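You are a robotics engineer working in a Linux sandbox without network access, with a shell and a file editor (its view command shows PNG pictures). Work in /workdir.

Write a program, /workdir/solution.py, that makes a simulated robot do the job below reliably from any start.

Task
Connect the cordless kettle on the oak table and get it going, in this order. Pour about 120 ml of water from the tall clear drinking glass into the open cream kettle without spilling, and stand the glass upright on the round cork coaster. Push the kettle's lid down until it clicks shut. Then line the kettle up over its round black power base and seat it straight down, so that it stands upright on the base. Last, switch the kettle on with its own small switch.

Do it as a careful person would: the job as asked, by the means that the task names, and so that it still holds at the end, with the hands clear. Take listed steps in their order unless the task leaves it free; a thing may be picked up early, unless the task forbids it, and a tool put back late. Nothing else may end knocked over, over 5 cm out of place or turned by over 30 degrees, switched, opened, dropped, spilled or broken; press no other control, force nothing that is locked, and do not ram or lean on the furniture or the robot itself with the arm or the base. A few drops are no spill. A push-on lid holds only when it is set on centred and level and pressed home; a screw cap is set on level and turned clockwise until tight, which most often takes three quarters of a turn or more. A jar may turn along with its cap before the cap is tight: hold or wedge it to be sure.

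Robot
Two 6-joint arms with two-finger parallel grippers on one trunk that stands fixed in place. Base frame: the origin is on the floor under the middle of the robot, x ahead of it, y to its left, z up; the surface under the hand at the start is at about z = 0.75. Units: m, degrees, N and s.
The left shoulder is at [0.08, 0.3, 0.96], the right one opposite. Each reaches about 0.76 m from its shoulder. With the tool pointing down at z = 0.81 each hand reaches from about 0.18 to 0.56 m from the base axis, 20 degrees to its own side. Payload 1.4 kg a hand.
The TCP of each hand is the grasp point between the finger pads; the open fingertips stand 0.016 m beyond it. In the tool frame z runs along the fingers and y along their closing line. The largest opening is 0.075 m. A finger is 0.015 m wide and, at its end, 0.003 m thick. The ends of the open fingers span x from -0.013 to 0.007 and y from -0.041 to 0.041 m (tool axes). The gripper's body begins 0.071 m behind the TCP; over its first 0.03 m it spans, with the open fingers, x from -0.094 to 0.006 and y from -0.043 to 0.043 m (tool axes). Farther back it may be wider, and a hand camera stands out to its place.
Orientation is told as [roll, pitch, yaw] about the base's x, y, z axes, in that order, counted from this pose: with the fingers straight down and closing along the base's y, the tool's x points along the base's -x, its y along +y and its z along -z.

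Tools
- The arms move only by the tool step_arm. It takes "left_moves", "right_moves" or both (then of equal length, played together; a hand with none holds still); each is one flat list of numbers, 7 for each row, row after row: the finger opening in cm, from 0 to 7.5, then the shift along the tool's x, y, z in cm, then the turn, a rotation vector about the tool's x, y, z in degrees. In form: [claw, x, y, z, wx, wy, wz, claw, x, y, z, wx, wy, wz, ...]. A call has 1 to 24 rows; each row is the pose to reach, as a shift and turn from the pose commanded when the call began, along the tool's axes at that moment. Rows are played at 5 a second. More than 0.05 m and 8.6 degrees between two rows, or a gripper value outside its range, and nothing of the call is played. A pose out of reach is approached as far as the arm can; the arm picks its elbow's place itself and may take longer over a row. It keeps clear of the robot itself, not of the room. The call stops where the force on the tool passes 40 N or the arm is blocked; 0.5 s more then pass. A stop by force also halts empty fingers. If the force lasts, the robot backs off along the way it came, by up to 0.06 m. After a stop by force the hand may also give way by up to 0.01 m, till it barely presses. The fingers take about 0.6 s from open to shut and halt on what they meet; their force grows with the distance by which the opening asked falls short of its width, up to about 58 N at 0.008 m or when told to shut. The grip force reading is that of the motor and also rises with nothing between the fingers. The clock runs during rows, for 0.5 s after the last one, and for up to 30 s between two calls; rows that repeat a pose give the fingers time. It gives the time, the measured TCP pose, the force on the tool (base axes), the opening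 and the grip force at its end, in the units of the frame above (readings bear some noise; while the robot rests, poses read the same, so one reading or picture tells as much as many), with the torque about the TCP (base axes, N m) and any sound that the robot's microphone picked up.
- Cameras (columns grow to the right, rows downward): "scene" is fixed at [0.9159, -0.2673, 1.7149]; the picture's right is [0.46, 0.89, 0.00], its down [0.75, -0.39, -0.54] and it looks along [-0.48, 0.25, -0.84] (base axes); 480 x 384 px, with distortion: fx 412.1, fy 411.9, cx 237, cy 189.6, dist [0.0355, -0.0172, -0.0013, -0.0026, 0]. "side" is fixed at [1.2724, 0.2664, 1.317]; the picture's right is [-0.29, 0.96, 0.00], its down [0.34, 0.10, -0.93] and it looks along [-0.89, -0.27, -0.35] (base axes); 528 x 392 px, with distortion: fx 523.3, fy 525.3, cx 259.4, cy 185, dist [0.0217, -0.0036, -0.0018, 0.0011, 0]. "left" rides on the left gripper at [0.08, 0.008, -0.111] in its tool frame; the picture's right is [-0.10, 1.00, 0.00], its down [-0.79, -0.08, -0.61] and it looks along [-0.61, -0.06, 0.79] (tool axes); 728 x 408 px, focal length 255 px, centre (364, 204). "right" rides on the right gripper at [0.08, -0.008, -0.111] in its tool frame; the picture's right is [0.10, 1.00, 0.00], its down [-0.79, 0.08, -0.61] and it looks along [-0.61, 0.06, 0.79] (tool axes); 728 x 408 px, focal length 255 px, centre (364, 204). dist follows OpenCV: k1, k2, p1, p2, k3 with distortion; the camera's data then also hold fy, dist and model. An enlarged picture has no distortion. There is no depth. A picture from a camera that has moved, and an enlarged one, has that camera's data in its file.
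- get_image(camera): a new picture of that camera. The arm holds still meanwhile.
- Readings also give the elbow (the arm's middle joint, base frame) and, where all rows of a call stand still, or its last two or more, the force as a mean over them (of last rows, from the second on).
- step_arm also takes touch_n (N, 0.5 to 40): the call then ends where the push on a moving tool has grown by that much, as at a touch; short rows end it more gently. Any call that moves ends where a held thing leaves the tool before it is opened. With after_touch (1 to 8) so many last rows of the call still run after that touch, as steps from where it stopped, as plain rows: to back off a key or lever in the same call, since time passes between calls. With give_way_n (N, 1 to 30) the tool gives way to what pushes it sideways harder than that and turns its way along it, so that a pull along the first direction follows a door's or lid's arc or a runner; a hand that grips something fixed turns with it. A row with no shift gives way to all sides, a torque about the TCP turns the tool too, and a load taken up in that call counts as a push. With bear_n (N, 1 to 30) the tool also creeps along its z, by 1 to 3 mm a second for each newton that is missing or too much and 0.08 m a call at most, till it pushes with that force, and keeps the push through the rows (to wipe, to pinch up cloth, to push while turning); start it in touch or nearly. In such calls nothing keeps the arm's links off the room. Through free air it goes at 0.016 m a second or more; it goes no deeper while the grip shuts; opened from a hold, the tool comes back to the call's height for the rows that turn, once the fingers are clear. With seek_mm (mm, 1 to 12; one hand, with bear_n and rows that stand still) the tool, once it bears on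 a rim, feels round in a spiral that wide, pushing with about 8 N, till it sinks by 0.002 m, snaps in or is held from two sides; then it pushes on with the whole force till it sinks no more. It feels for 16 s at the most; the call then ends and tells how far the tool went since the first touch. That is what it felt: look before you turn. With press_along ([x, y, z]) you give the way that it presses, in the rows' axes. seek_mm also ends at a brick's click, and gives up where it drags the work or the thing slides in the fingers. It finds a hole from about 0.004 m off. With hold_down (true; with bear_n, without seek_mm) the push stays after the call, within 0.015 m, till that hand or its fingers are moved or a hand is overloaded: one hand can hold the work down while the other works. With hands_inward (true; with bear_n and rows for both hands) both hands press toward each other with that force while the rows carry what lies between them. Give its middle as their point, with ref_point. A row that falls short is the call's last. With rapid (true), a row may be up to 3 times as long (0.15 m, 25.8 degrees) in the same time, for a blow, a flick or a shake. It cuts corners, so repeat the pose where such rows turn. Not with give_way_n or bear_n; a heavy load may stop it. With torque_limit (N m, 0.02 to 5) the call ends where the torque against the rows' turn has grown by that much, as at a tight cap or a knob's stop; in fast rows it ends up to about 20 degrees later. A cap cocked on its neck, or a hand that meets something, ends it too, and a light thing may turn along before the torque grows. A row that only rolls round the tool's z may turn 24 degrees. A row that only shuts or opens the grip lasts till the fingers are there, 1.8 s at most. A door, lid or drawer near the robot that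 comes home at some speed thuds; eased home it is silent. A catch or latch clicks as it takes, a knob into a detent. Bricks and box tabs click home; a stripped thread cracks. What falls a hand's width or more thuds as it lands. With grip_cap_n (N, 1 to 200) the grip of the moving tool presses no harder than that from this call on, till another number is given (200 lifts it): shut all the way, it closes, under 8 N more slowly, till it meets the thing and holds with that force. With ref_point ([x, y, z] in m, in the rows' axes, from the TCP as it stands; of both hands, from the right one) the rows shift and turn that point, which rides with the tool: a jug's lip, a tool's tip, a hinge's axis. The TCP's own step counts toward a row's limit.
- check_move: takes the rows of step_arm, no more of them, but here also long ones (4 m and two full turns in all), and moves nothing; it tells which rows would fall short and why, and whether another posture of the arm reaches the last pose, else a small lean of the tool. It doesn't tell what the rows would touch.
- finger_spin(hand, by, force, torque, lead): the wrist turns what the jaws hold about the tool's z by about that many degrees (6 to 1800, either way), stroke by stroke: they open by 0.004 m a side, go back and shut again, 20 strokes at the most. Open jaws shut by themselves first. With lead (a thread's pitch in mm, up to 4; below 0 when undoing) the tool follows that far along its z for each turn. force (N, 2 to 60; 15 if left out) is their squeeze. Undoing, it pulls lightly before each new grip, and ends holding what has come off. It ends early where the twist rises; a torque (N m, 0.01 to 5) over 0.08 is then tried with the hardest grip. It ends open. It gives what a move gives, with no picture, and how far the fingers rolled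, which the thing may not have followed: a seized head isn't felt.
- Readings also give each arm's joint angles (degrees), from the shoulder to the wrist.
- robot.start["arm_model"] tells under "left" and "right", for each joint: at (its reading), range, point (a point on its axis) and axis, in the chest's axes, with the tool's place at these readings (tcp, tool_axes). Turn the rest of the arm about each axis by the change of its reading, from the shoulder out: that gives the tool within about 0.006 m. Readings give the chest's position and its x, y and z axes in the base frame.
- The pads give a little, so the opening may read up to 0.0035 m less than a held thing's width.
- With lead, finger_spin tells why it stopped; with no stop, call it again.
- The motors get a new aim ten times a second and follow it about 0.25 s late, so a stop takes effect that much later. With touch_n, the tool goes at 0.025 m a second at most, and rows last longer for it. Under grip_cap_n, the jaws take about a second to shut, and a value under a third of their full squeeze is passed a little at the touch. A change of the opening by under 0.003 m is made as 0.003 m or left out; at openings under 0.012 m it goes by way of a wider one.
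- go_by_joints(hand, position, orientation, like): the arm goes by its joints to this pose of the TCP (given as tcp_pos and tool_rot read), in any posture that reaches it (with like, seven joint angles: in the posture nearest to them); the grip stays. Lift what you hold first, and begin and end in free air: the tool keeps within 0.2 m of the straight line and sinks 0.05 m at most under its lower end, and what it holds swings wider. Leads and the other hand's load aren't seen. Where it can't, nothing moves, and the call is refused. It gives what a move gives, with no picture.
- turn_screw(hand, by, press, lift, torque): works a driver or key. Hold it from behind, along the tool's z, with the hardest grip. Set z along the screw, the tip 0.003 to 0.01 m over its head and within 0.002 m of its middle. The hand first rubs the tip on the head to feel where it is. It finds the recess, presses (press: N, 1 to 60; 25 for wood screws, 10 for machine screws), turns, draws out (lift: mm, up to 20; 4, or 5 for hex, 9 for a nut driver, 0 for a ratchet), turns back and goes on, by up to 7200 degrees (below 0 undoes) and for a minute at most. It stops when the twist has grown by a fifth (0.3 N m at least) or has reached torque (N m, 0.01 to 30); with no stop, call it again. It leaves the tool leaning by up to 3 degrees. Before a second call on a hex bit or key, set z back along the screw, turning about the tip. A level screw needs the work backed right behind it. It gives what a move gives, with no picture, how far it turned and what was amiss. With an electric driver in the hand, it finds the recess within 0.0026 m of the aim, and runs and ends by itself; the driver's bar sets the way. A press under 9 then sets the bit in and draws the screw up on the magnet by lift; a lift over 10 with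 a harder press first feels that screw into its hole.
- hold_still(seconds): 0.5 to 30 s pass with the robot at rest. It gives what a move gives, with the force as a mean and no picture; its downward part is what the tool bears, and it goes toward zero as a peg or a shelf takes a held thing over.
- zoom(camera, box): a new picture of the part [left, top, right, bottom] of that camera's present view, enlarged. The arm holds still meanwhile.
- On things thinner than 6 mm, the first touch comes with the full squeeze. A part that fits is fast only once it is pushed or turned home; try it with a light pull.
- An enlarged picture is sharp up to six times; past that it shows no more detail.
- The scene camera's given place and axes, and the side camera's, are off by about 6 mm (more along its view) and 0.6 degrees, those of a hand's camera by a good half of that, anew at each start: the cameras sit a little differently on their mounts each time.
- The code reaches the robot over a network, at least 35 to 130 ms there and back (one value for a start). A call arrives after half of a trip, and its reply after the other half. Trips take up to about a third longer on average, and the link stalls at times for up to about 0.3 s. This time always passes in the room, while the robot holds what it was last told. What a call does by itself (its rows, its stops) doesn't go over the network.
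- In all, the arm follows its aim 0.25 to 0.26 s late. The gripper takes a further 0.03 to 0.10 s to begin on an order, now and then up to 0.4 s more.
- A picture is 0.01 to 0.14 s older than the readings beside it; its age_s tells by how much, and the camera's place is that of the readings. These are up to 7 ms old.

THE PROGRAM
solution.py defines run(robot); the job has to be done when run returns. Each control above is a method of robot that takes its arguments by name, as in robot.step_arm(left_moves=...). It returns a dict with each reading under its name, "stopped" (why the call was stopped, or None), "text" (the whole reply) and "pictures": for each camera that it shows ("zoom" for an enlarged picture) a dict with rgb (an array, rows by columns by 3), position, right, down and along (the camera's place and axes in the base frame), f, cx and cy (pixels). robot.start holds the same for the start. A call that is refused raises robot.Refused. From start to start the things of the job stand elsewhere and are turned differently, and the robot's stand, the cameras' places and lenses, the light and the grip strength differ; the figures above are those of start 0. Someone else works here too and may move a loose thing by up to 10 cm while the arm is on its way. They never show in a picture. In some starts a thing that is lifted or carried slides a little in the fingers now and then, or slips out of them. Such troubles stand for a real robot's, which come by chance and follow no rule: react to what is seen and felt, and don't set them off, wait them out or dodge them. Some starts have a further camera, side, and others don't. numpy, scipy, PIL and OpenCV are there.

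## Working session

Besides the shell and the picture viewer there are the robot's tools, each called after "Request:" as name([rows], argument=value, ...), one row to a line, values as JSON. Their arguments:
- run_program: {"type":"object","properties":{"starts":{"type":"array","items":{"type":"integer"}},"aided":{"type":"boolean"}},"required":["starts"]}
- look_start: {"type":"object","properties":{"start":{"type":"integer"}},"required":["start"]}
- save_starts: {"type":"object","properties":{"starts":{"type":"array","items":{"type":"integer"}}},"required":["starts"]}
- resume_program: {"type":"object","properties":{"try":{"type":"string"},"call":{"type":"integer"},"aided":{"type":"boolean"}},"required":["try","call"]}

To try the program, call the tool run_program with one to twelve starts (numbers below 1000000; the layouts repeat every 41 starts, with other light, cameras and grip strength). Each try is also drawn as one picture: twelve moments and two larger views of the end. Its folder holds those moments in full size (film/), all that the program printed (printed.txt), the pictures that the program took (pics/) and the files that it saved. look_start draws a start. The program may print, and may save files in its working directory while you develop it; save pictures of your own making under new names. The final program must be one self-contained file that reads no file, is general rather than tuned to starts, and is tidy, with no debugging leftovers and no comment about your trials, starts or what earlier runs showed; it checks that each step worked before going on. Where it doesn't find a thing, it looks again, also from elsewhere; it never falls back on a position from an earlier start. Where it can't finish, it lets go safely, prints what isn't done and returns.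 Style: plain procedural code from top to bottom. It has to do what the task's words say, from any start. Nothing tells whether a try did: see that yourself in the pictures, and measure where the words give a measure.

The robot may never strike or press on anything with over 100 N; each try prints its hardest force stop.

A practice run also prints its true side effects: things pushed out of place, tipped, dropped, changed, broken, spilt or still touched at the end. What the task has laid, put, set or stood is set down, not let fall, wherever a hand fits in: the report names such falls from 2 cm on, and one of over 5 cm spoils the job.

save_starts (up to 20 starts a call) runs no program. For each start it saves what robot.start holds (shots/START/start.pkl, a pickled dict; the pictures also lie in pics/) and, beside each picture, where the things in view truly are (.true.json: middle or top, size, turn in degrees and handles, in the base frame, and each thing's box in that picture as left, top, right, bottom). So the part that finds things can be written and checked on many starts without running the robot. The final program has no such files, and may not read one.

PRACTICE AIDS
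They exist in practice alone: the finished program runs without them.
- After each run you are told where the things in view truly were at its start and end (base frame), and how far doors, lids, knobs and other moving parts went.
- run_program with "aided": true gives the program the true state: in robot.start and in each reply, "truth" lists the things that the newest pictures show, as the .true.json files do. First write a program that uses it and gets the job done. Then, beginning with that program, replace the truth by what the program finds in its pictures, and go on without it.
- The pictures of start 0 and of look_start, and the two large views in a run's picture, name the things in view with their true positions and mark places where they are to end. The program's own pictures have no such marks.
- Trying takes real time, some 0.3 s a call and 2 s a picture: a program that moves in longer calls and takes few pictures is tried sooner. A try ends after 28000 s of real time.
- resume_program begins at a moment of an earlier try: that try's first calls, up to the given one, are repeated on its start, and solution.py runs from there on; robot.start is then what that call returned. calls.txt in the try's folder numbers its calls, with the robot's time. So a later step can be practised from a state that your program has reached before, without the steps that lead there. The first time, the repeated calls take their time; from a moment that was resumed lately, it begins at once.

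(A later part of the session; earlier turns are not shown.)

```bash
cd /workdir; cat src/p5*
```

```text
# ---------------------------------------------------------------- the kettle's place

# With its handle to the left, the kettle is open to the right hand and handy for the left one.
HANDY = at(0.48, 0.02, TABLE) @ rot(2, 95 * DEG)


def sliding_grips():
    """Ways onto the handle and the rim for sliding the kettle round, with opening, width and a cost."""
    slopes = [30, 45, 60] if touches_base(pose("kettle")) else [30, 45]
    aside, down = grid(np.arange(-60, 61, 15) * DEG, np.array(slopes) * DEG)
    handle = at(0.123, 0, 0.11) @ pointing(np.pi + aside, down) @ at(z=0.002)
    grips = [(grip @ at(z=[-0.075, -0.035, 0]), 0.05, 0.023, 0.001 * abs(turn)) for grip, turn in zip(handle, aside)]
    for side in (-1, 1) * (now["lid"] > 0):
        rim = rot(2, side * 142 * DEG) @ at(0.058, 0, 0.184) @ rot(1, -6 * DEG) @ pointing(-side * np.pi / 2, 40 * DEG)
        grips.append((at(z=np.array([0.07, 0.04, 0])) @ rim, 0.04, 0.009, 0.005))
    return grips


def awkwardness(T):
    crowding = sum(np.maximum(0.19 - apart(T, pose(name)), 0) for name in ("glass", "coaster"))
    return 0.03 * np.abs(wrap(yaw_of(T) - yaw_of(HANDY))) + 0.15 * apart(T, HANDY) + 0.25 * crowding


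def handy_paths(least_gain):
    """Paths along which the kettle may be slid nearer to its handy place, and what each of them gains."""
    K = pose("kettle")
    shifts = [(0, 0), (0.04, 0), (-0.04, 0), (0, 0.04), (0.04, 0.04), (-0.04, 0.04)]
    spots = np.vstack([HANDY[:2, 3] + shifts, K[:2, 3]])
    spot, share = grid(np.arange(len(spots)), [1, 0.8, 0.55, 0.3])
    t = np.linspace(0, 1, 9)[1:]
    x, y = K[:2, 3, None, None] + (spots[spot] - K[:2, 3]).T[..., None] * t
    paths = at(x, y, TABLE) @ rot(2, yaw_of(K) + wrap(yaw_of(HANDY) - yaw_of(K)) * share[:, None] * t)
    gains = awkwardness(K) - awkwardness(paths[:, -1])
    return paths[gains > least_gain], gains[gains > least_gain]


def best_stroke(paths, gains):
    """The hand, grip and path that gain most while leaving room; None if there is no room for any."""
    K, best = pose("kettle"), (0.0, None)
    checked = paths[:, -1:] if touches_base(K) else paths
    for hand in HANDS:
        for ways, opening, width, cost in sliding_grips() * (len(paths) > 0):
            merits = rate(hand, (K @ ways)[None], opening, "kettle")
            if merits[0] > 0:
                merits = np.minimum(merits, rate(hand, checked @ ways[-1], width, "kettle", ways[-1]))
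                merits = np.minimum(merits, rate(hand, paths[:, -1:] @ ways[0], opening, "kettle", ways[0]))
                merits = np.where(merits > 0, merits + gains - cost - 0.004 * (hand == "right"), -1)
                if merits.max() > best[0]:
                    best = merits.max(), (hand, ways, opening, width, paths[merits.argmax()])
    return best[1]


def drag(path):
    carry(path, 0.0, 0.012, 4 * DEG)
    if tilt_of(pose("kettle")) > 2.5 * DEG:
        carry([at(*pose("kettle")[:2, 3], TABLE) @ rot(2, yaw_of(pose("kettle")))], 0.0, 0.006, 2 * DEG)


def see_slid_kettle(hand):
    stands_at("kettle", pose("kettle"), 0.012, 7)
    observe("kettle", [look(hand)] + look_at("kettle", [other_hand(hand)]))


def slide_kettle(hand, ways, opening, width, path):
    """Slide the kettle along a path. It twists between the pads and trails; a second move makes up for that."""
    reach(hand, "kettle", ways, opening)
    grasp(hand, "kettle", opening, width)
    drag(path)
    see_slid_kettle(hand)
    grip = now["held"]["grip"] = inv(pose("kettle")) @ tool_pose(hand)
    rest, out = line(pose("kettle"), path[-1], 0.004, 2 * DEG)[:, None], grip @ now["way_out"][hand]
    free = (rate(hand, rest @ grip, width, "kettle", grip) > 0) & (rate(hand, rest @ out, opening, "kettle", out) > 0)
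    rest = rest[np.logical_and.accumulate(free), 0]
    if len(rest) > 2:
        drag(rest)
    let_go()
    see_slid_kettle(hand)
    travel(hand, survey_poses(hand)[0], WIDEST)


def make_handy(needs):
    """Slide the kettle round on the table until the arms have room for all that is still to come."""
    before = np.inf
    for strokes_left in range(4, -1, -1):
        least, present = min(plan()[0] for plan in needs), awkwardness(pose("kettle"))
        if least > (0.012 if present < before - 0.002 else 0) or strokes_left == 0:
            break
        stroke, before = best_stroke(*handy_paths(0.002 if least < 0.004 else 0.007)), present
        if stroke is None:
            break
        slide_kettle(*stroke)
    if least < 0:
        raise RuntimeError("the kettle cannot be brought to a handy place")


def draw_off_base():
    """Slide the kettle, which has come to lean on the rim of its base, down onto the table."""
    K, middle = pose("kettle"), pose("base")[:2, 3]
    away = np.arctan2(K[1, 3] - middle[1], K[0, 3] - middle[0]) + np.array([0, -25, 25, -45, 45]) * DEG
    spots = np.linspace(K[:2, 3], middle + 0.195 * np.c_[np.cos(away), np.sin(away)], 9)[1:]
    paths = resting("kettle", *spots.T, yaw_of(K))
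    stroke = best_stroke(paths, 0.03 - 0.1 * apart(paths[:, -1], K))
    if stroke is None:
        raise RuntimeError("the kettle cannot be taken off the rim of its base")
    slide_kettle(*stroke)


# ---------------------------------------------------------------- pouring

WANTED_DROP = 120e-6 / (np.pi * BORE ** 2)
FULL_GLASS, WATER_PER_METRE = 4.7, 9810 * np.pi * BORE ** 2  # newtons
# The ways onto the glass, the best first: the hand comes level or from above, to one of several grips.
GLASS_WAYS = [at(-np.array(back), 0, height + np.array(up)) @ pointing(0, down * DEG)
              for back, up in (([0.075, 0.04, 0], [0, 0, 0]), ([0.03, 0.02, 0], [0.105, 0.045, 0]))
              for height, down in ((0.1, 24), (0.105, 28), (0.115, 32), (0.095, 20))]
HEADINGS = np.arange(-80, 91, 7) * DEG
# At each tilt of the glass: how far its lip is past the kettle's middle, and how high over the rim.
POUR_TILTS = np.array([0, 30, 50, 62, 75, 91]) * DEG
POUR_LIP = [-0.1, -0.085, -0.055, -0.022, -0.02, -0.02], [0.06, 0.06, 0.06, 0.048, 0.04, 0.04]


def pour_poses(toward, spin, tilt):
    past, over = [np.interp(tilt, POUR_TILTS, values) for values in POUR_LIP]
    lip = at(*pose("kettle")[:3, 3]) @ rot(2, toward) @ at(past, 0, KETTLE_HEIGHT + over)
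    return lip @ rot(1, tilt) @ at(-GLASS_RADIUS, 0, -GLASS_HEIGHT) @ rot(2, spin)


def plan_pour(grip):
    """The merit of the best way to pour, its direction, and how the hand is turned against that."""
    toward, spin = grid(np.arange(60, 131, 7) * DEG, np.arange(-55, -4, 10) * DEG)
    poses = pour_poses(toward[:, None], spin[:, None], POUR_TILTS)
    merits = rate("right", poses @ grip, 2 * GLASS_RADIUS, "glass", grip, FULL_GLASS)
    merits = np.minimum(merits, 2 * (0.047 - sinkage("right", poses[:, -2], "glass", grip, FULL_GLASS)))
    best = np.argmax(merits - 0.003 * np.abs(spin + 30 * DEG) - 0.001 * np.abs(toward - 100 * DEG))
    return merits[best], toward[best], spin[best]


def glass_merits(T, ways):
    """For each of HEADINGS, how well the hand can take the glass at T, or leave it there."""
    spots, grip = at(*T[:3, 3]) @ rot(2, HEADINGS)[:, None], ways[-1]
    empty = supposing("glass", T, rate, "right", spots @ ways, WIDEST, "glass")
    laden = rate("right", at(z=np.array([0.025, 0.04])) @ spots @ grip, 2 * GLASS_RADIUS, "glass", grip, FULL_GLASS)
    return np.minimum(empty, laden)


def over_coaster(ways):
    """The merit of the best way to hold the glass just over the coaster, and that pose."""
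    top = pose("coaster") @ at(z=COASTER_HEIGHT)
    merits, poses = glass_merits(top, ways), at(*top[:2, 3], top[2, 3] + 0.028) @ rot(2, HEADINGS)
    best = np.argmax(merits - 0.001 * np.abs(HEADINGS - 40 * DEG))
    return merits[best], poses[best]


def on_show(grip):
    """A free pose in which the glass is held up to the left hand's camera."""
    x, y, z, heading = grid([0.41, 0.37, 0.45, 0.5], [-0.17, -0.13, -0.22, -0.27], [0.06, 0.12], [60, 45, 30])
    poses = at(x, y, TABLE + z) @ rot(2, heading * DEG)
    merits = rate("right", poses[:, None] @ grip, 2 * GLASS_RADIUS, "glass", grip, FULL_GLASS)
    return poses[np.argmax(merits - 0.03 * np.linalg.norm(poses[:, :3, 3] - poses[0, :3, 3], axis=1) + 1e-5 * heading)]


def plan_glass(to_pour=True):
    """The merit, heading and ways for taking the glass, such that they suit the coaster and the pouring too."""
    options = []
    for rank, ways in enumerate(GLASS_WAYS):
        merit, goal = over_coaster(ways)
        if to_pour:
            merit, goal = min(merit, plan_pour(ways[-1])[0]), on_show(ways[-1])
        merits = np.minimum(glass_merits(pose("glass"), ways), merit + 0.003)
        options += [(merit - 0.0007 * rank - 0.001 * abs(heading - yaw_of(goal)), heading, ways, goal)
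                    for merit, heading in zip(merits, HEADINGS) if merit > 0]
    for option in sorted(options, key=lambda option: -option[0]):
        _, heading, ways, goal = option
        paths = carry_paths(at(*pose("glass")[:2, 3], TABLE + 0.03) @ rot(2, heading), goal)[0]
        if rate("right", paths @ ways[-1], 2 * GLASS_RADIUS, "glass", ways[-1], FULL_GLASS).max() > 0:
            return option
    return -1, None, None, None


def look_at_hold(highest=0.128):
    """Correct the grip's height if the right camera shows that the glass has slid down; gives that view."""
    view, held = look("right"), now["held"]
    rim, clear = rim_between_fingers(view, *held["grip"][2, 3] + np.array([0.008, 0.072]))
    if clear > 0.2:
        held["grip"] = at(z=GLASS_HEIGHT - rim) @ held["grip"]
        follow()
    if held["grip"][2, 3] > highest:
        raise RuntimeError("the glass has slid down in the fingers")
    return view


def take_glass(to_pour):
    """Set the left hand to watch, then take the glass with the right one and lift it."""
    merit, heading, ways, goal = plan_glass(to_pour)
    if merit < 0:
        raise RuntimeError("there is no way to take the glass")
    stops = list(at(*pose("glass")[:3, 3]) @ rot(2, heading) @ ways)
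    if to_pour:
        stops += list(pour_poses(*plan_pour(ways[-1])[1:], POUR_TILTS) @ ways[-1])
    watch("left", "glass", goal, stops + [goal @ ways[-1]])
    now["x"][SLOT["glass"]][5] = heading
    reach("right", "glass", ways, WIDEST)
    grasp("right", "glass", WIDEST, 0.059)
    lift(0.035, glass_weight())
    look_at_hold()


def glass_weight():
    return FULL_GLASS - WATER_PER_METRE * (now["full"] - now["level"])


def wedges():
    """Tilts of the glass, and the levels at which the water stops running out at them."""
    tilts, x = np.linspace(60, 89, 200)[:, None] * DEG, np.linspace(-BORE, BORE, 200)
    depth = GLASS_HEIGHT - GLASS_FLOOR + 0.003 / np.cos(tilts) - (BORE - x) * np.tan(tilts)
    levels = GLASS_FLOOR + np.average(np.maximum(depth, 0), 1, np.sqrt(np.maximum(BORE ** 2 - x ** 2, 0)))
    return tilts[:, 0], np.minimum.accumulate(levels)


def tilt_that_keeps(level):
    tilts, levels = wedges()
    return np.interp(-level, -levels, tilts)


def read_level(cameras, lowest, highest, enough):
    """The water's level by one camera after another until it is clear enough; None if none shows it."""
    readings = []
    for camera in cameras:
        if sum(weight for _, weight in readings) < enough:
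            level, clear = water_level(look_at("glass", [camera])[0], lowest, highest)
            readings += [(level, clear - 0.06)] * int(clear > 0.08)
    if not readings:
        return None
    levels, weights = np.array(sorted(readings)).T
    return levels[np.searchsorted(np.cumsum(weights), weights.sum() / 2)]


def level_at_first():
    """Read the level in the standing glass; if it does not show, take one hand after the other nearer."""
    level = read_level(["right", "left"] + fixed_cameras(), 0.058, 0.14, 0.4)
    for hand in HANDS:
        if level is None:
            watch(hand, "glass", pose("glass"), [tool_pose(other_hand(hand))])
            observe("glass", [look(hand)])
            level = read_level([hand], 0.058, 0.14, 0.4)
            travel(hand, survey_poses(hand)[0], WIDEST)
    if level is None:
        raise RuntimeError("the water's level is not to be seen")
    return level


def level_in_hand(expected, doubt):
    """Hold the glass up to the left camera, let the water come to rest and read its level, if it shows."""
    now["trim"]["right"] = np.zeros(6)
    carry(way_to(on_show(now["held"]["grip"])))
    call("hold_still", seconds=2.5)
    observe_held([look_at_hold()] + look_at("glass", ["left"]))
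    level = read_level(["left"] + fixed_cameras(), expected - doubt, expected + doubt, 0.16)
    return expected if level is None else level


def tip_glass(toward, spin, tilt):
    """Tip the glass over the kettle, wait while the water runs, and right it again."""
    before, slow = glass_weight(), min(tilt_that_keeps(now["level"]) - 3 * DEG, tilt - 3 * DEG)
    after = FULL_GLASS - WATER_PER_METRE * WANTED_DROP
    try:
        carry(pour_poses(toward, spin, np.linspace(0, slow, 16)))
        ahead = np.clip(slow - tilt_of(pose("glass")), -4 * DEG, 4 * DEG)
        aims = np.linspace(slow, tilt + ahead - 0.7 * DEG, 8)
        carry(pour_poses(toward, spin, aims), np.linspace(before, after, 8), 0.004, 1 * DEG)
        for _ in range(5):
            call("hold_still", seconds=1.0)
            follow()
            lacking = tilt - tilt_of(pose("glass"))
            if lacking < 0.25 * DEG:
                break
            aims = aims[-1:] + min(lacking, 1.5 * DEG)
            carry(pour_poses(toward, spin, aims), None, 0.004, 1 * DEG)
        call("hold_still", seconds=2.0)
    finally:
        follow()
        now["tipped"] = tilt_of(pose("glass"))
        now["level"] = min(now["level"], np.interp(now["tipped"] - now["lag"], *wedges()))
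        if still_held():
            carry(pour_poses(toward, spin, np.linspace(now["tipped"], 0, 16)), glass_weight())


def pour():
    """Pour in a few goes, reading the level after each and learning from it how far to tip."""
    if now["full"] is None:
        see_lid()
        if now["lid"] == 0:
            raise RuntimeError("the kettle is not open")
        now["full"] = now["level"] = level_at_first()
    make_handy([plan_glass, plan_lid, plan_carry])
    take_glass(True)
    for _ in range(7):
        if now["tipped"] is None:
            now["full"] = now["level"] = level_in_hand(now["level"], 0.007)
        else:
            now["level"] = level_in_hand(now["level"], 0.016)
            now["lag"] = np.clip(now["tipped"] - tilt_that_keeps(now["level"]), -2 * DEG, now["lag"] + 0.7 * DEG)
        goal = now["full"] - WANTED_DROP
        if now["level"] < goal + 0.0025:
            print(f"Poured about {(now['full'] - now['level']) / WANTED_DROP * 120:.0f} ml.")
            return
        for _ in range(4):
            merit, toward, spin = plan_pour(now["held"]["grip"])
            if merit < 0:
                raise RuntimeError("there is no room to pour")
            carry(way_to(pour_poses(toward, spin, 0.0)))
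            look_at_hold()
            if observe("kettle", look_at("kettle", ["left"])) < 0.015:
                tip_glass(toward, spin, tilt_that_keeps(goal + (0.001 if now["tipped"] else 0.01)) + now["lag"])
                break
    raise RuntimeError("the water is not down to its mark")


def plan_coaster():
    grip = now["held"]["grip"]
    merit, goal = over_coaster(np.array([grip @ now["way_out"]["right"], grip]))
    if merit < 0:
        raise RuntimeError("the coaster is out of reach")
    return goal


def stand_glass():
    """Stand the glass in the middle of the coaster, and see that it is there."""
    if now["held"] is None:
        if apart(pose("glass"), pose("coaster")) < 0.014:
            return
        take_glass(False)
    else:
        goal = plan_coaster()
        watch("left", "coaster", goal, np.array([pose("glass"), goal]) @ now["held"]["grip"])
        observe("coaster", look_at("coaster", ["left"]))
    for _ in range(4):
        goal = plan_coaster()
        carry(way_to(goal))
        views = [look_at_hold(GLASS_HEIGHT)] + look_at("glass", ["left"], 0.04)
        observe_held(views)
        moved = observe("coaster", views)
        learn_trim("right")
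        if moved < 0.015:
            break
    # The soft arm reaches a little farther out as it comes down.
    spot = pose("coaster")[:2, 3] - 0.005 * unit((pose("coaster") - arm_root("right"))[:2, 3])
    set_down(at(*spot, TABLE + COASTER_HEIGHT - 0.001) @ rot(2, yaw_of(goal)))
    let_go()
    views = [look("right")] + look_at("glass", ["left"], 0.04)
    observe("coaster", views)
    observe("glass", views)
    if apart(pose("glass"), pose("coaster")) > 0.014:
        raise RuntimeError("the glass is not in the middle of the coaster")
    travel("right", survey_poses("right")[0], WIDEST)


# ---------------------------------------------------------------- the lid

def best_of(paths, opening, cost):
    """The merit of the best of some paths on the kettle for the left hand, and that path."""
    merits = rate("left", pose("kettle") @ paths, opening, "kettle")
    best = np.argmax(merits - cost)
    return merits[best], paths[best]


def plan_lid():
    """Both fingertips come up behind the open lid and push it along its arc."""
    aside, down = grid(np.arange(-40, 41, 10) * DEG, np.array([30, 40, 50]) * DEG)
    lids = lid_pose(LID_OPEN - np.array([0, 0, 8, 16, 24]) * DEG)
    spots = lids @ at(-0.02, 0, 0.204 + np.array([0.07, 0.025, 0, 0, 0]))
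    paths = at(*spots[:, :3, 3].T) @ pointing(np.pi + aside, down)[:, None] @ at(z=-0.014)
    return best_of(paths, 0.06, 0.004 * np.abs(aside) + 0.004 * np.abs(down - 40 * DEG))


def plan_press():
    heading, down = grid(np.arange(0, 360, 15) * DEG, np.array([45, 55, 65, 75]) * DEG)
    paths = at(-0.008, 0, 0.203 + np.array([0.06, 0.015, 0])) @ pointing(heading, down)[:, None] @ inv(TCP_TO_TIP)
    return best_of(paths, 0.05, -0.005 * down)


def press_until_click(hand, T, depths):
    """Press straight down from a pose, a little deeper each time; tells whether something clicked."""
    clicks = now["clicks"]
    for depth in depths:
        move(hand, at(z=-depth) @ T, 0.005)
        if now["clicks"] > clicks:
            break
    return now["clicks"] > clicks


def see_lid():
    """Settle from the pictures whether the lid is open or down, by which outline finds more edges."""
    for _ in range(3):
        views = look_at("kettle", list(HANDS) + fixed_cameras())
        kept, lid = snapshot(), now["lid"]
        edges, seen = {0.0: 0.0, LID_OPEN: 15.0}, False
        for angle in edges:
            set_lid(angle)
            merits = []
            for view in views:
                merits.append(take_in(view, "kettle"))
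                edges[angle] += outline_scores(view, "kettle")[0].sum()
            seen = seen or convincing(merits)
            restore(kept)
        set_lid(max(edges, key=edges.get) if seen else lid)
        if observe("kettle", views) < 0.015 and seen:
            return
    raise RuntimeError("the lid is not clearly to be seen")


def shut_lid():
    """Push the lid over; unless it has clicked by then, press it home."""
    clicks = now["clicks"]
    see_lid()
    if now["lid"] > 0:
        make_handy([plan_lid])
        path = plan_lid()[1]
        reach("left", "kettle", path[:2], 0.06)
        drive("left", joints_for("left", pose("kettle") @ path[2:]), 0.008, 3 * DEG)
        call("hold_still", seconds=1.0)
        leave("left", pose("kettle") @ path[0])
        see_lid()
    if now["lid"] == 0 and now["clicks"] == clicks:
        make_handy([plan_press])
        path = plan_press()[1]
        reach("left", "kettle", path[:2], 0.05)
        press_until_click("left", pose("kettle") @ path[2], np.arange(0.005, 0.031, 0.005))
        leave("left", pose("kettle") @ path[0])
        see_lid()
    if now["lid"] > 0:
        raise RuntimeError("the lid is still open")


# ---------------------------------------------------------------- the base

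FULL_KETTLE = 11.3  # newtons
# The fingers pinch the handle and stand against the wall with their tips, which bears the kettle's leverage.
CARRY_WAYS = at([0.112, 0.09, 0.068], 0, [0.222, 0.155, 0.125]) @ pointing(np.pi, 50 * DEG) @ inv(TCP_TO_TIP)
SEAT_YAWS = np.arange(170, 256, 5) * DEG


def taking_merit():
    return rate("left", (pose("kettle") @ CARRY_WAYS)[None], 0.045, "kettle")[0]


def plan_seat(grip):
    """The merit of the best way to turn the kettle on its base, and that pose."""
    seats = at(*pose("base")[:2, 3], TABLE + BASE_SEAT) @ rot(2, SEAT_YAWS)[:, None]
    laden = rate("left", at(z=np.array([0.024, 0.036])) @ seats @ grip, 0.02, "kettle", grip, FULL_KETTLE)
    merits = np.minimum(laden, [supposing("kettle", seat, taking_merit) for seat in seats[:, 0]])
    sunk = sinkage("left", seats[:, 0], "kettle", grip, FULL_KETTLE)
    best = np.argmax(merits - 0.15 * sunk - 0.005 * np.abs(SEAT_YAWS - 220 * DEG))
    return merits[best], seats[best, 0]


def plan_carry():
    """The merit of taking the kettle, with its lid down, where it stands and carrying it to its base."""
    grip, lid = CARRY_WAYS[-1], now["lid"]
    now["lid"] = 0.0
    merit, seat = plan_seat(grip)
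    paths = carry_paths(at(z=0.045) @ upright(pose("kettle")), at(z=0.024) @ seat)[0]
    merit = min(merit, taking_merit(), rate("left", paths @ grip, 0.02, "kettle", grip, FULL_KETTLE).max())
    now["lid"] = lid
    return min(merit, 2 * (0.084 - sinkage("left", paths[0, 0], "kettle", grip, FULL_KETTLE))), seat


def off_centre():
    return (pose("kettle") - pose("base"))[:2, 3]


def is_seated():
    return np.linalg.norm(off_centre()) < 0.007 and tilt_of(pose("kettle")) < 5.5 * DEG


def look_at_seat():
    """Update the held kettle and its base from all sides; gives how far the base has gone."""
    views = [look(camera, (pose("base") @ at(z=0.07))[:3, 3], 0.19) for camera in ["right"] + fixed_cameras()]
    views.insert(0, look("left"))
    observe_held(views)
    return observe("base", views)


def seat_kettle():
    """Carry the kettle over its base, line it up and lower it; if it lands off centre, lift it and aim off."""
    if is_seated():
        return
    if touches_base(pose("kettle")) and taking_merit() < 0:
        draw_off_base()
    if not touches_base(pose("kettle")):
        make_handy([plan_carry])
    stops = np.array([pose("kettle"), at(z=0.03) @ plan_carry()[1]]) @ CARRY_WAYS[-1]
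    watch("right", "base", at(z=0.06) @ pose("base"), stops)
    if not touches_base(pose("kettle")):
        observe("base", look_at("base", ["right"]))
    reach("left", "kettle", CARRY_WAYS, 0.045)
    set_opening("left", 0.028)
    move("left", pose("kettle") @ at(-0.015) @ CARRY_WAYS[-1], 0.005)
    grasp("left", "kettle", 0.045, 0.021)
    lift(0.045, FULL_KETTLE)
    observe_held([look("left")] + look_at("kettle", ["right"]))
    if now["held"]["grip"][2, 3] > CARRY_WAYS[-1, 2, 3] + 0.018:
        raise RuntimeError("the kettle has slid down in the fingers")
    learn_trim("left")
    drift = np.zeros(2)
    for _ in range(4):
        for _ in range(4):
            merit, seat = plan_seat(now["held"]["grip"])
            if merit < 0:
                raise RuntimeError("the base is out of reach")
            seat = at(*-drift) @ seat
            carry(np.concatenate([way_to(at(z=0.024) @ seat), [at(z=0.036) @ seat]]), None, 0.045, 8 * DEG)
            look_at_seat()
            learn_trim("left")
            if np.linalg.norm(off_centre() + drift) < 0.006:
                break
        set_down(at(*pose("base")[:2, 3] - drift, seat[2, 3]) @ rot(2, yaw_of(seat)))
        look_at_seat()
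        if is_seated():
            break
        drift = np.clip(drift + off_centre(), -0.015, 0.015)
        lift(0.036, FULL_KETTLE)
    else:
        raise RuntimeError("the kettle does not land in the middle of its base")
    let_go()
    views = [look("left")] + look_at("base", ["right"] + fixed_cameras(), 0.05)
    observe("base", views)
    observe("kettle", views)
    if not is_seated():
        raise RuntimeError("the kettle is not seated on its base")


# ---------------------------------------------------------------- the switch

def lamp_is_lit():
    """Whether the left camera shows the blue lamp on the switch's paddle."""
    paddle = pose("kettle") @ SWITCH
    view = look("left", paddle[:3, 3], 0.04)
    corners = project(view, place(paddle, rings((0.016, 0.003), (0.016, -0.012))))
    inside = cv2.fillConvexPoly(np.zeros_like(view["free"]), cv2.convexHull(corners.astype(np.int32)), 1)
    red, _, blue = view["rgb"][inside > 0].T
    return np.sum(blue - red > 35) > 0.001 * len(red) + 5


def switch_on():
    """Press the paddle down with the shut fingers until it clicks, and see that its lamp stays lit."""
    seat_kettle()
    aside, down = grid(np.arange(-60, 61, 15) * DEG, np.array([35, 45, 55]) * DEG)
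    tips = SWITCH @ at(0.004, 0, 0.003 + np.array([0.05, 0.02, 0])) @ pointing(np.pi + aside, down)[:, None]
    merit, path = best_of(tips @ inv(TCP_TO_TIP), 0.0, 0.003 * np.abs(aside) + 0.005 * np.abs(down - 45 * DEG))
    if merit < 0:
        raise RuntimeError("the switch is out of reach")
    reach("left", "kettle", path[:2], 0.0)
    if not lamp_is_lit():
        press_until_click("left", pose("kettle") @ path[2], np.arange(0.002, 0.017, 0.002))
    leave("left", pose("kettle") @ path[0])
    if not lamp_is_lit():
        raise RuntimeError("the switch's lamp is not lit")


# ---------------------------------------------------------------- the job

# Each step in words, its function, and the things that must be seen before it is tried again.
STEPS = [("pouring the water into the kettle", pour, ["kettle", "glass"]),
         ("standing the glass on the coaster", stand_glass, ["glass"]),
         ("shutting the lid", shut_lid, ["kettle"]),
         ("seating the kettle on its base", seat_kettle, ["kettle"]),
         ("switching the kettle on", switch_on, ["kettle"])]


def begin(robot):
    now.update(robot=robot, reply=robot.start, clicks=0, wall=0.475, wanted={}, held=None)
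    now.update(full=None, level=None, tipped=None, lag=1.0 * DEG)
    now.update(aim={hand: read_pose(hand) for hand in HANDS}, trim={hand: np.zeros(6) for hand in HANDS},
               opening=dict.fromkeys(HANDS, WIDEST), way_out=dict.fromkeys(HANDS), shunned={hand: [] for hand in HANDS})
    begin_estimate()
    now["whole"] = {camera: make_view(camera, picture) for camera, picture in robot.start["pictures"].items()}
    for hand in HANDS:
        rise(hand)
        take_in(dict(now["whole"][hand], free=np.ones_like(now["whole"][hand]["free"])), "fingers")


def put_back():
    """Stand what is held where it was taken; or right where it is, if that is near or there is no way."""
    held = now["held"]
    if held["weight"] > 0 and still_held():
        follow()
        here, goal = pose(held["name"]), held["home"]
        try:
            if apart(here, goal) > 0.03:
                carry(np.concatenate([way_to(at(z=0.025) @ goal), [at(z=0.037) @ goal]]), None, 0.04, 8 * DEG)
        except RuntimeError as trouble:
            print(f"The {held['name']} cannot be taken back: {trouble}.")
        if still_held():
            here = pose(held["name"])
            set_down(resting(held["name"], here[0, 3], here[1, 3], yaw_of(here)))


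def withdraw(hand):
    draw_back(hand)
    travel(hand, survey_poses(hand)[0], WIDEST)


def clear_hands():
    """Put down and let go of what is held, and take both hands up and away."""
    actions = [(put_back,), (let_go,)] if now["held"] else []
    for action, *arguments in actions + [(withdraw, hand) for hand in HANDS]:
        try:
            action(*arguments)
        except (RuntimeError, now["robot"].Refused) as trouble:
            print(f"Trouble with clearing the hands: {trouble}.")


def run(robot):
    begin(robot)
    for number, (words, step, needed) in enumerate(STEPS):
        for attempt in range(5):
            try:
                know_all()
                if attempt:
                    survey(WORK, needed)
                step()
                break
            except (RuntimeError, robot.Refused) as trouble:
                print(f"Trouble with {words}: {trouble}.")
                clear_hands()
        else:
            print("Not done: " + "; ".join(words for words, _, _ in STEPS[number:]) + ".")
            return
    clear_hands()
    print("All steps are done.")
```

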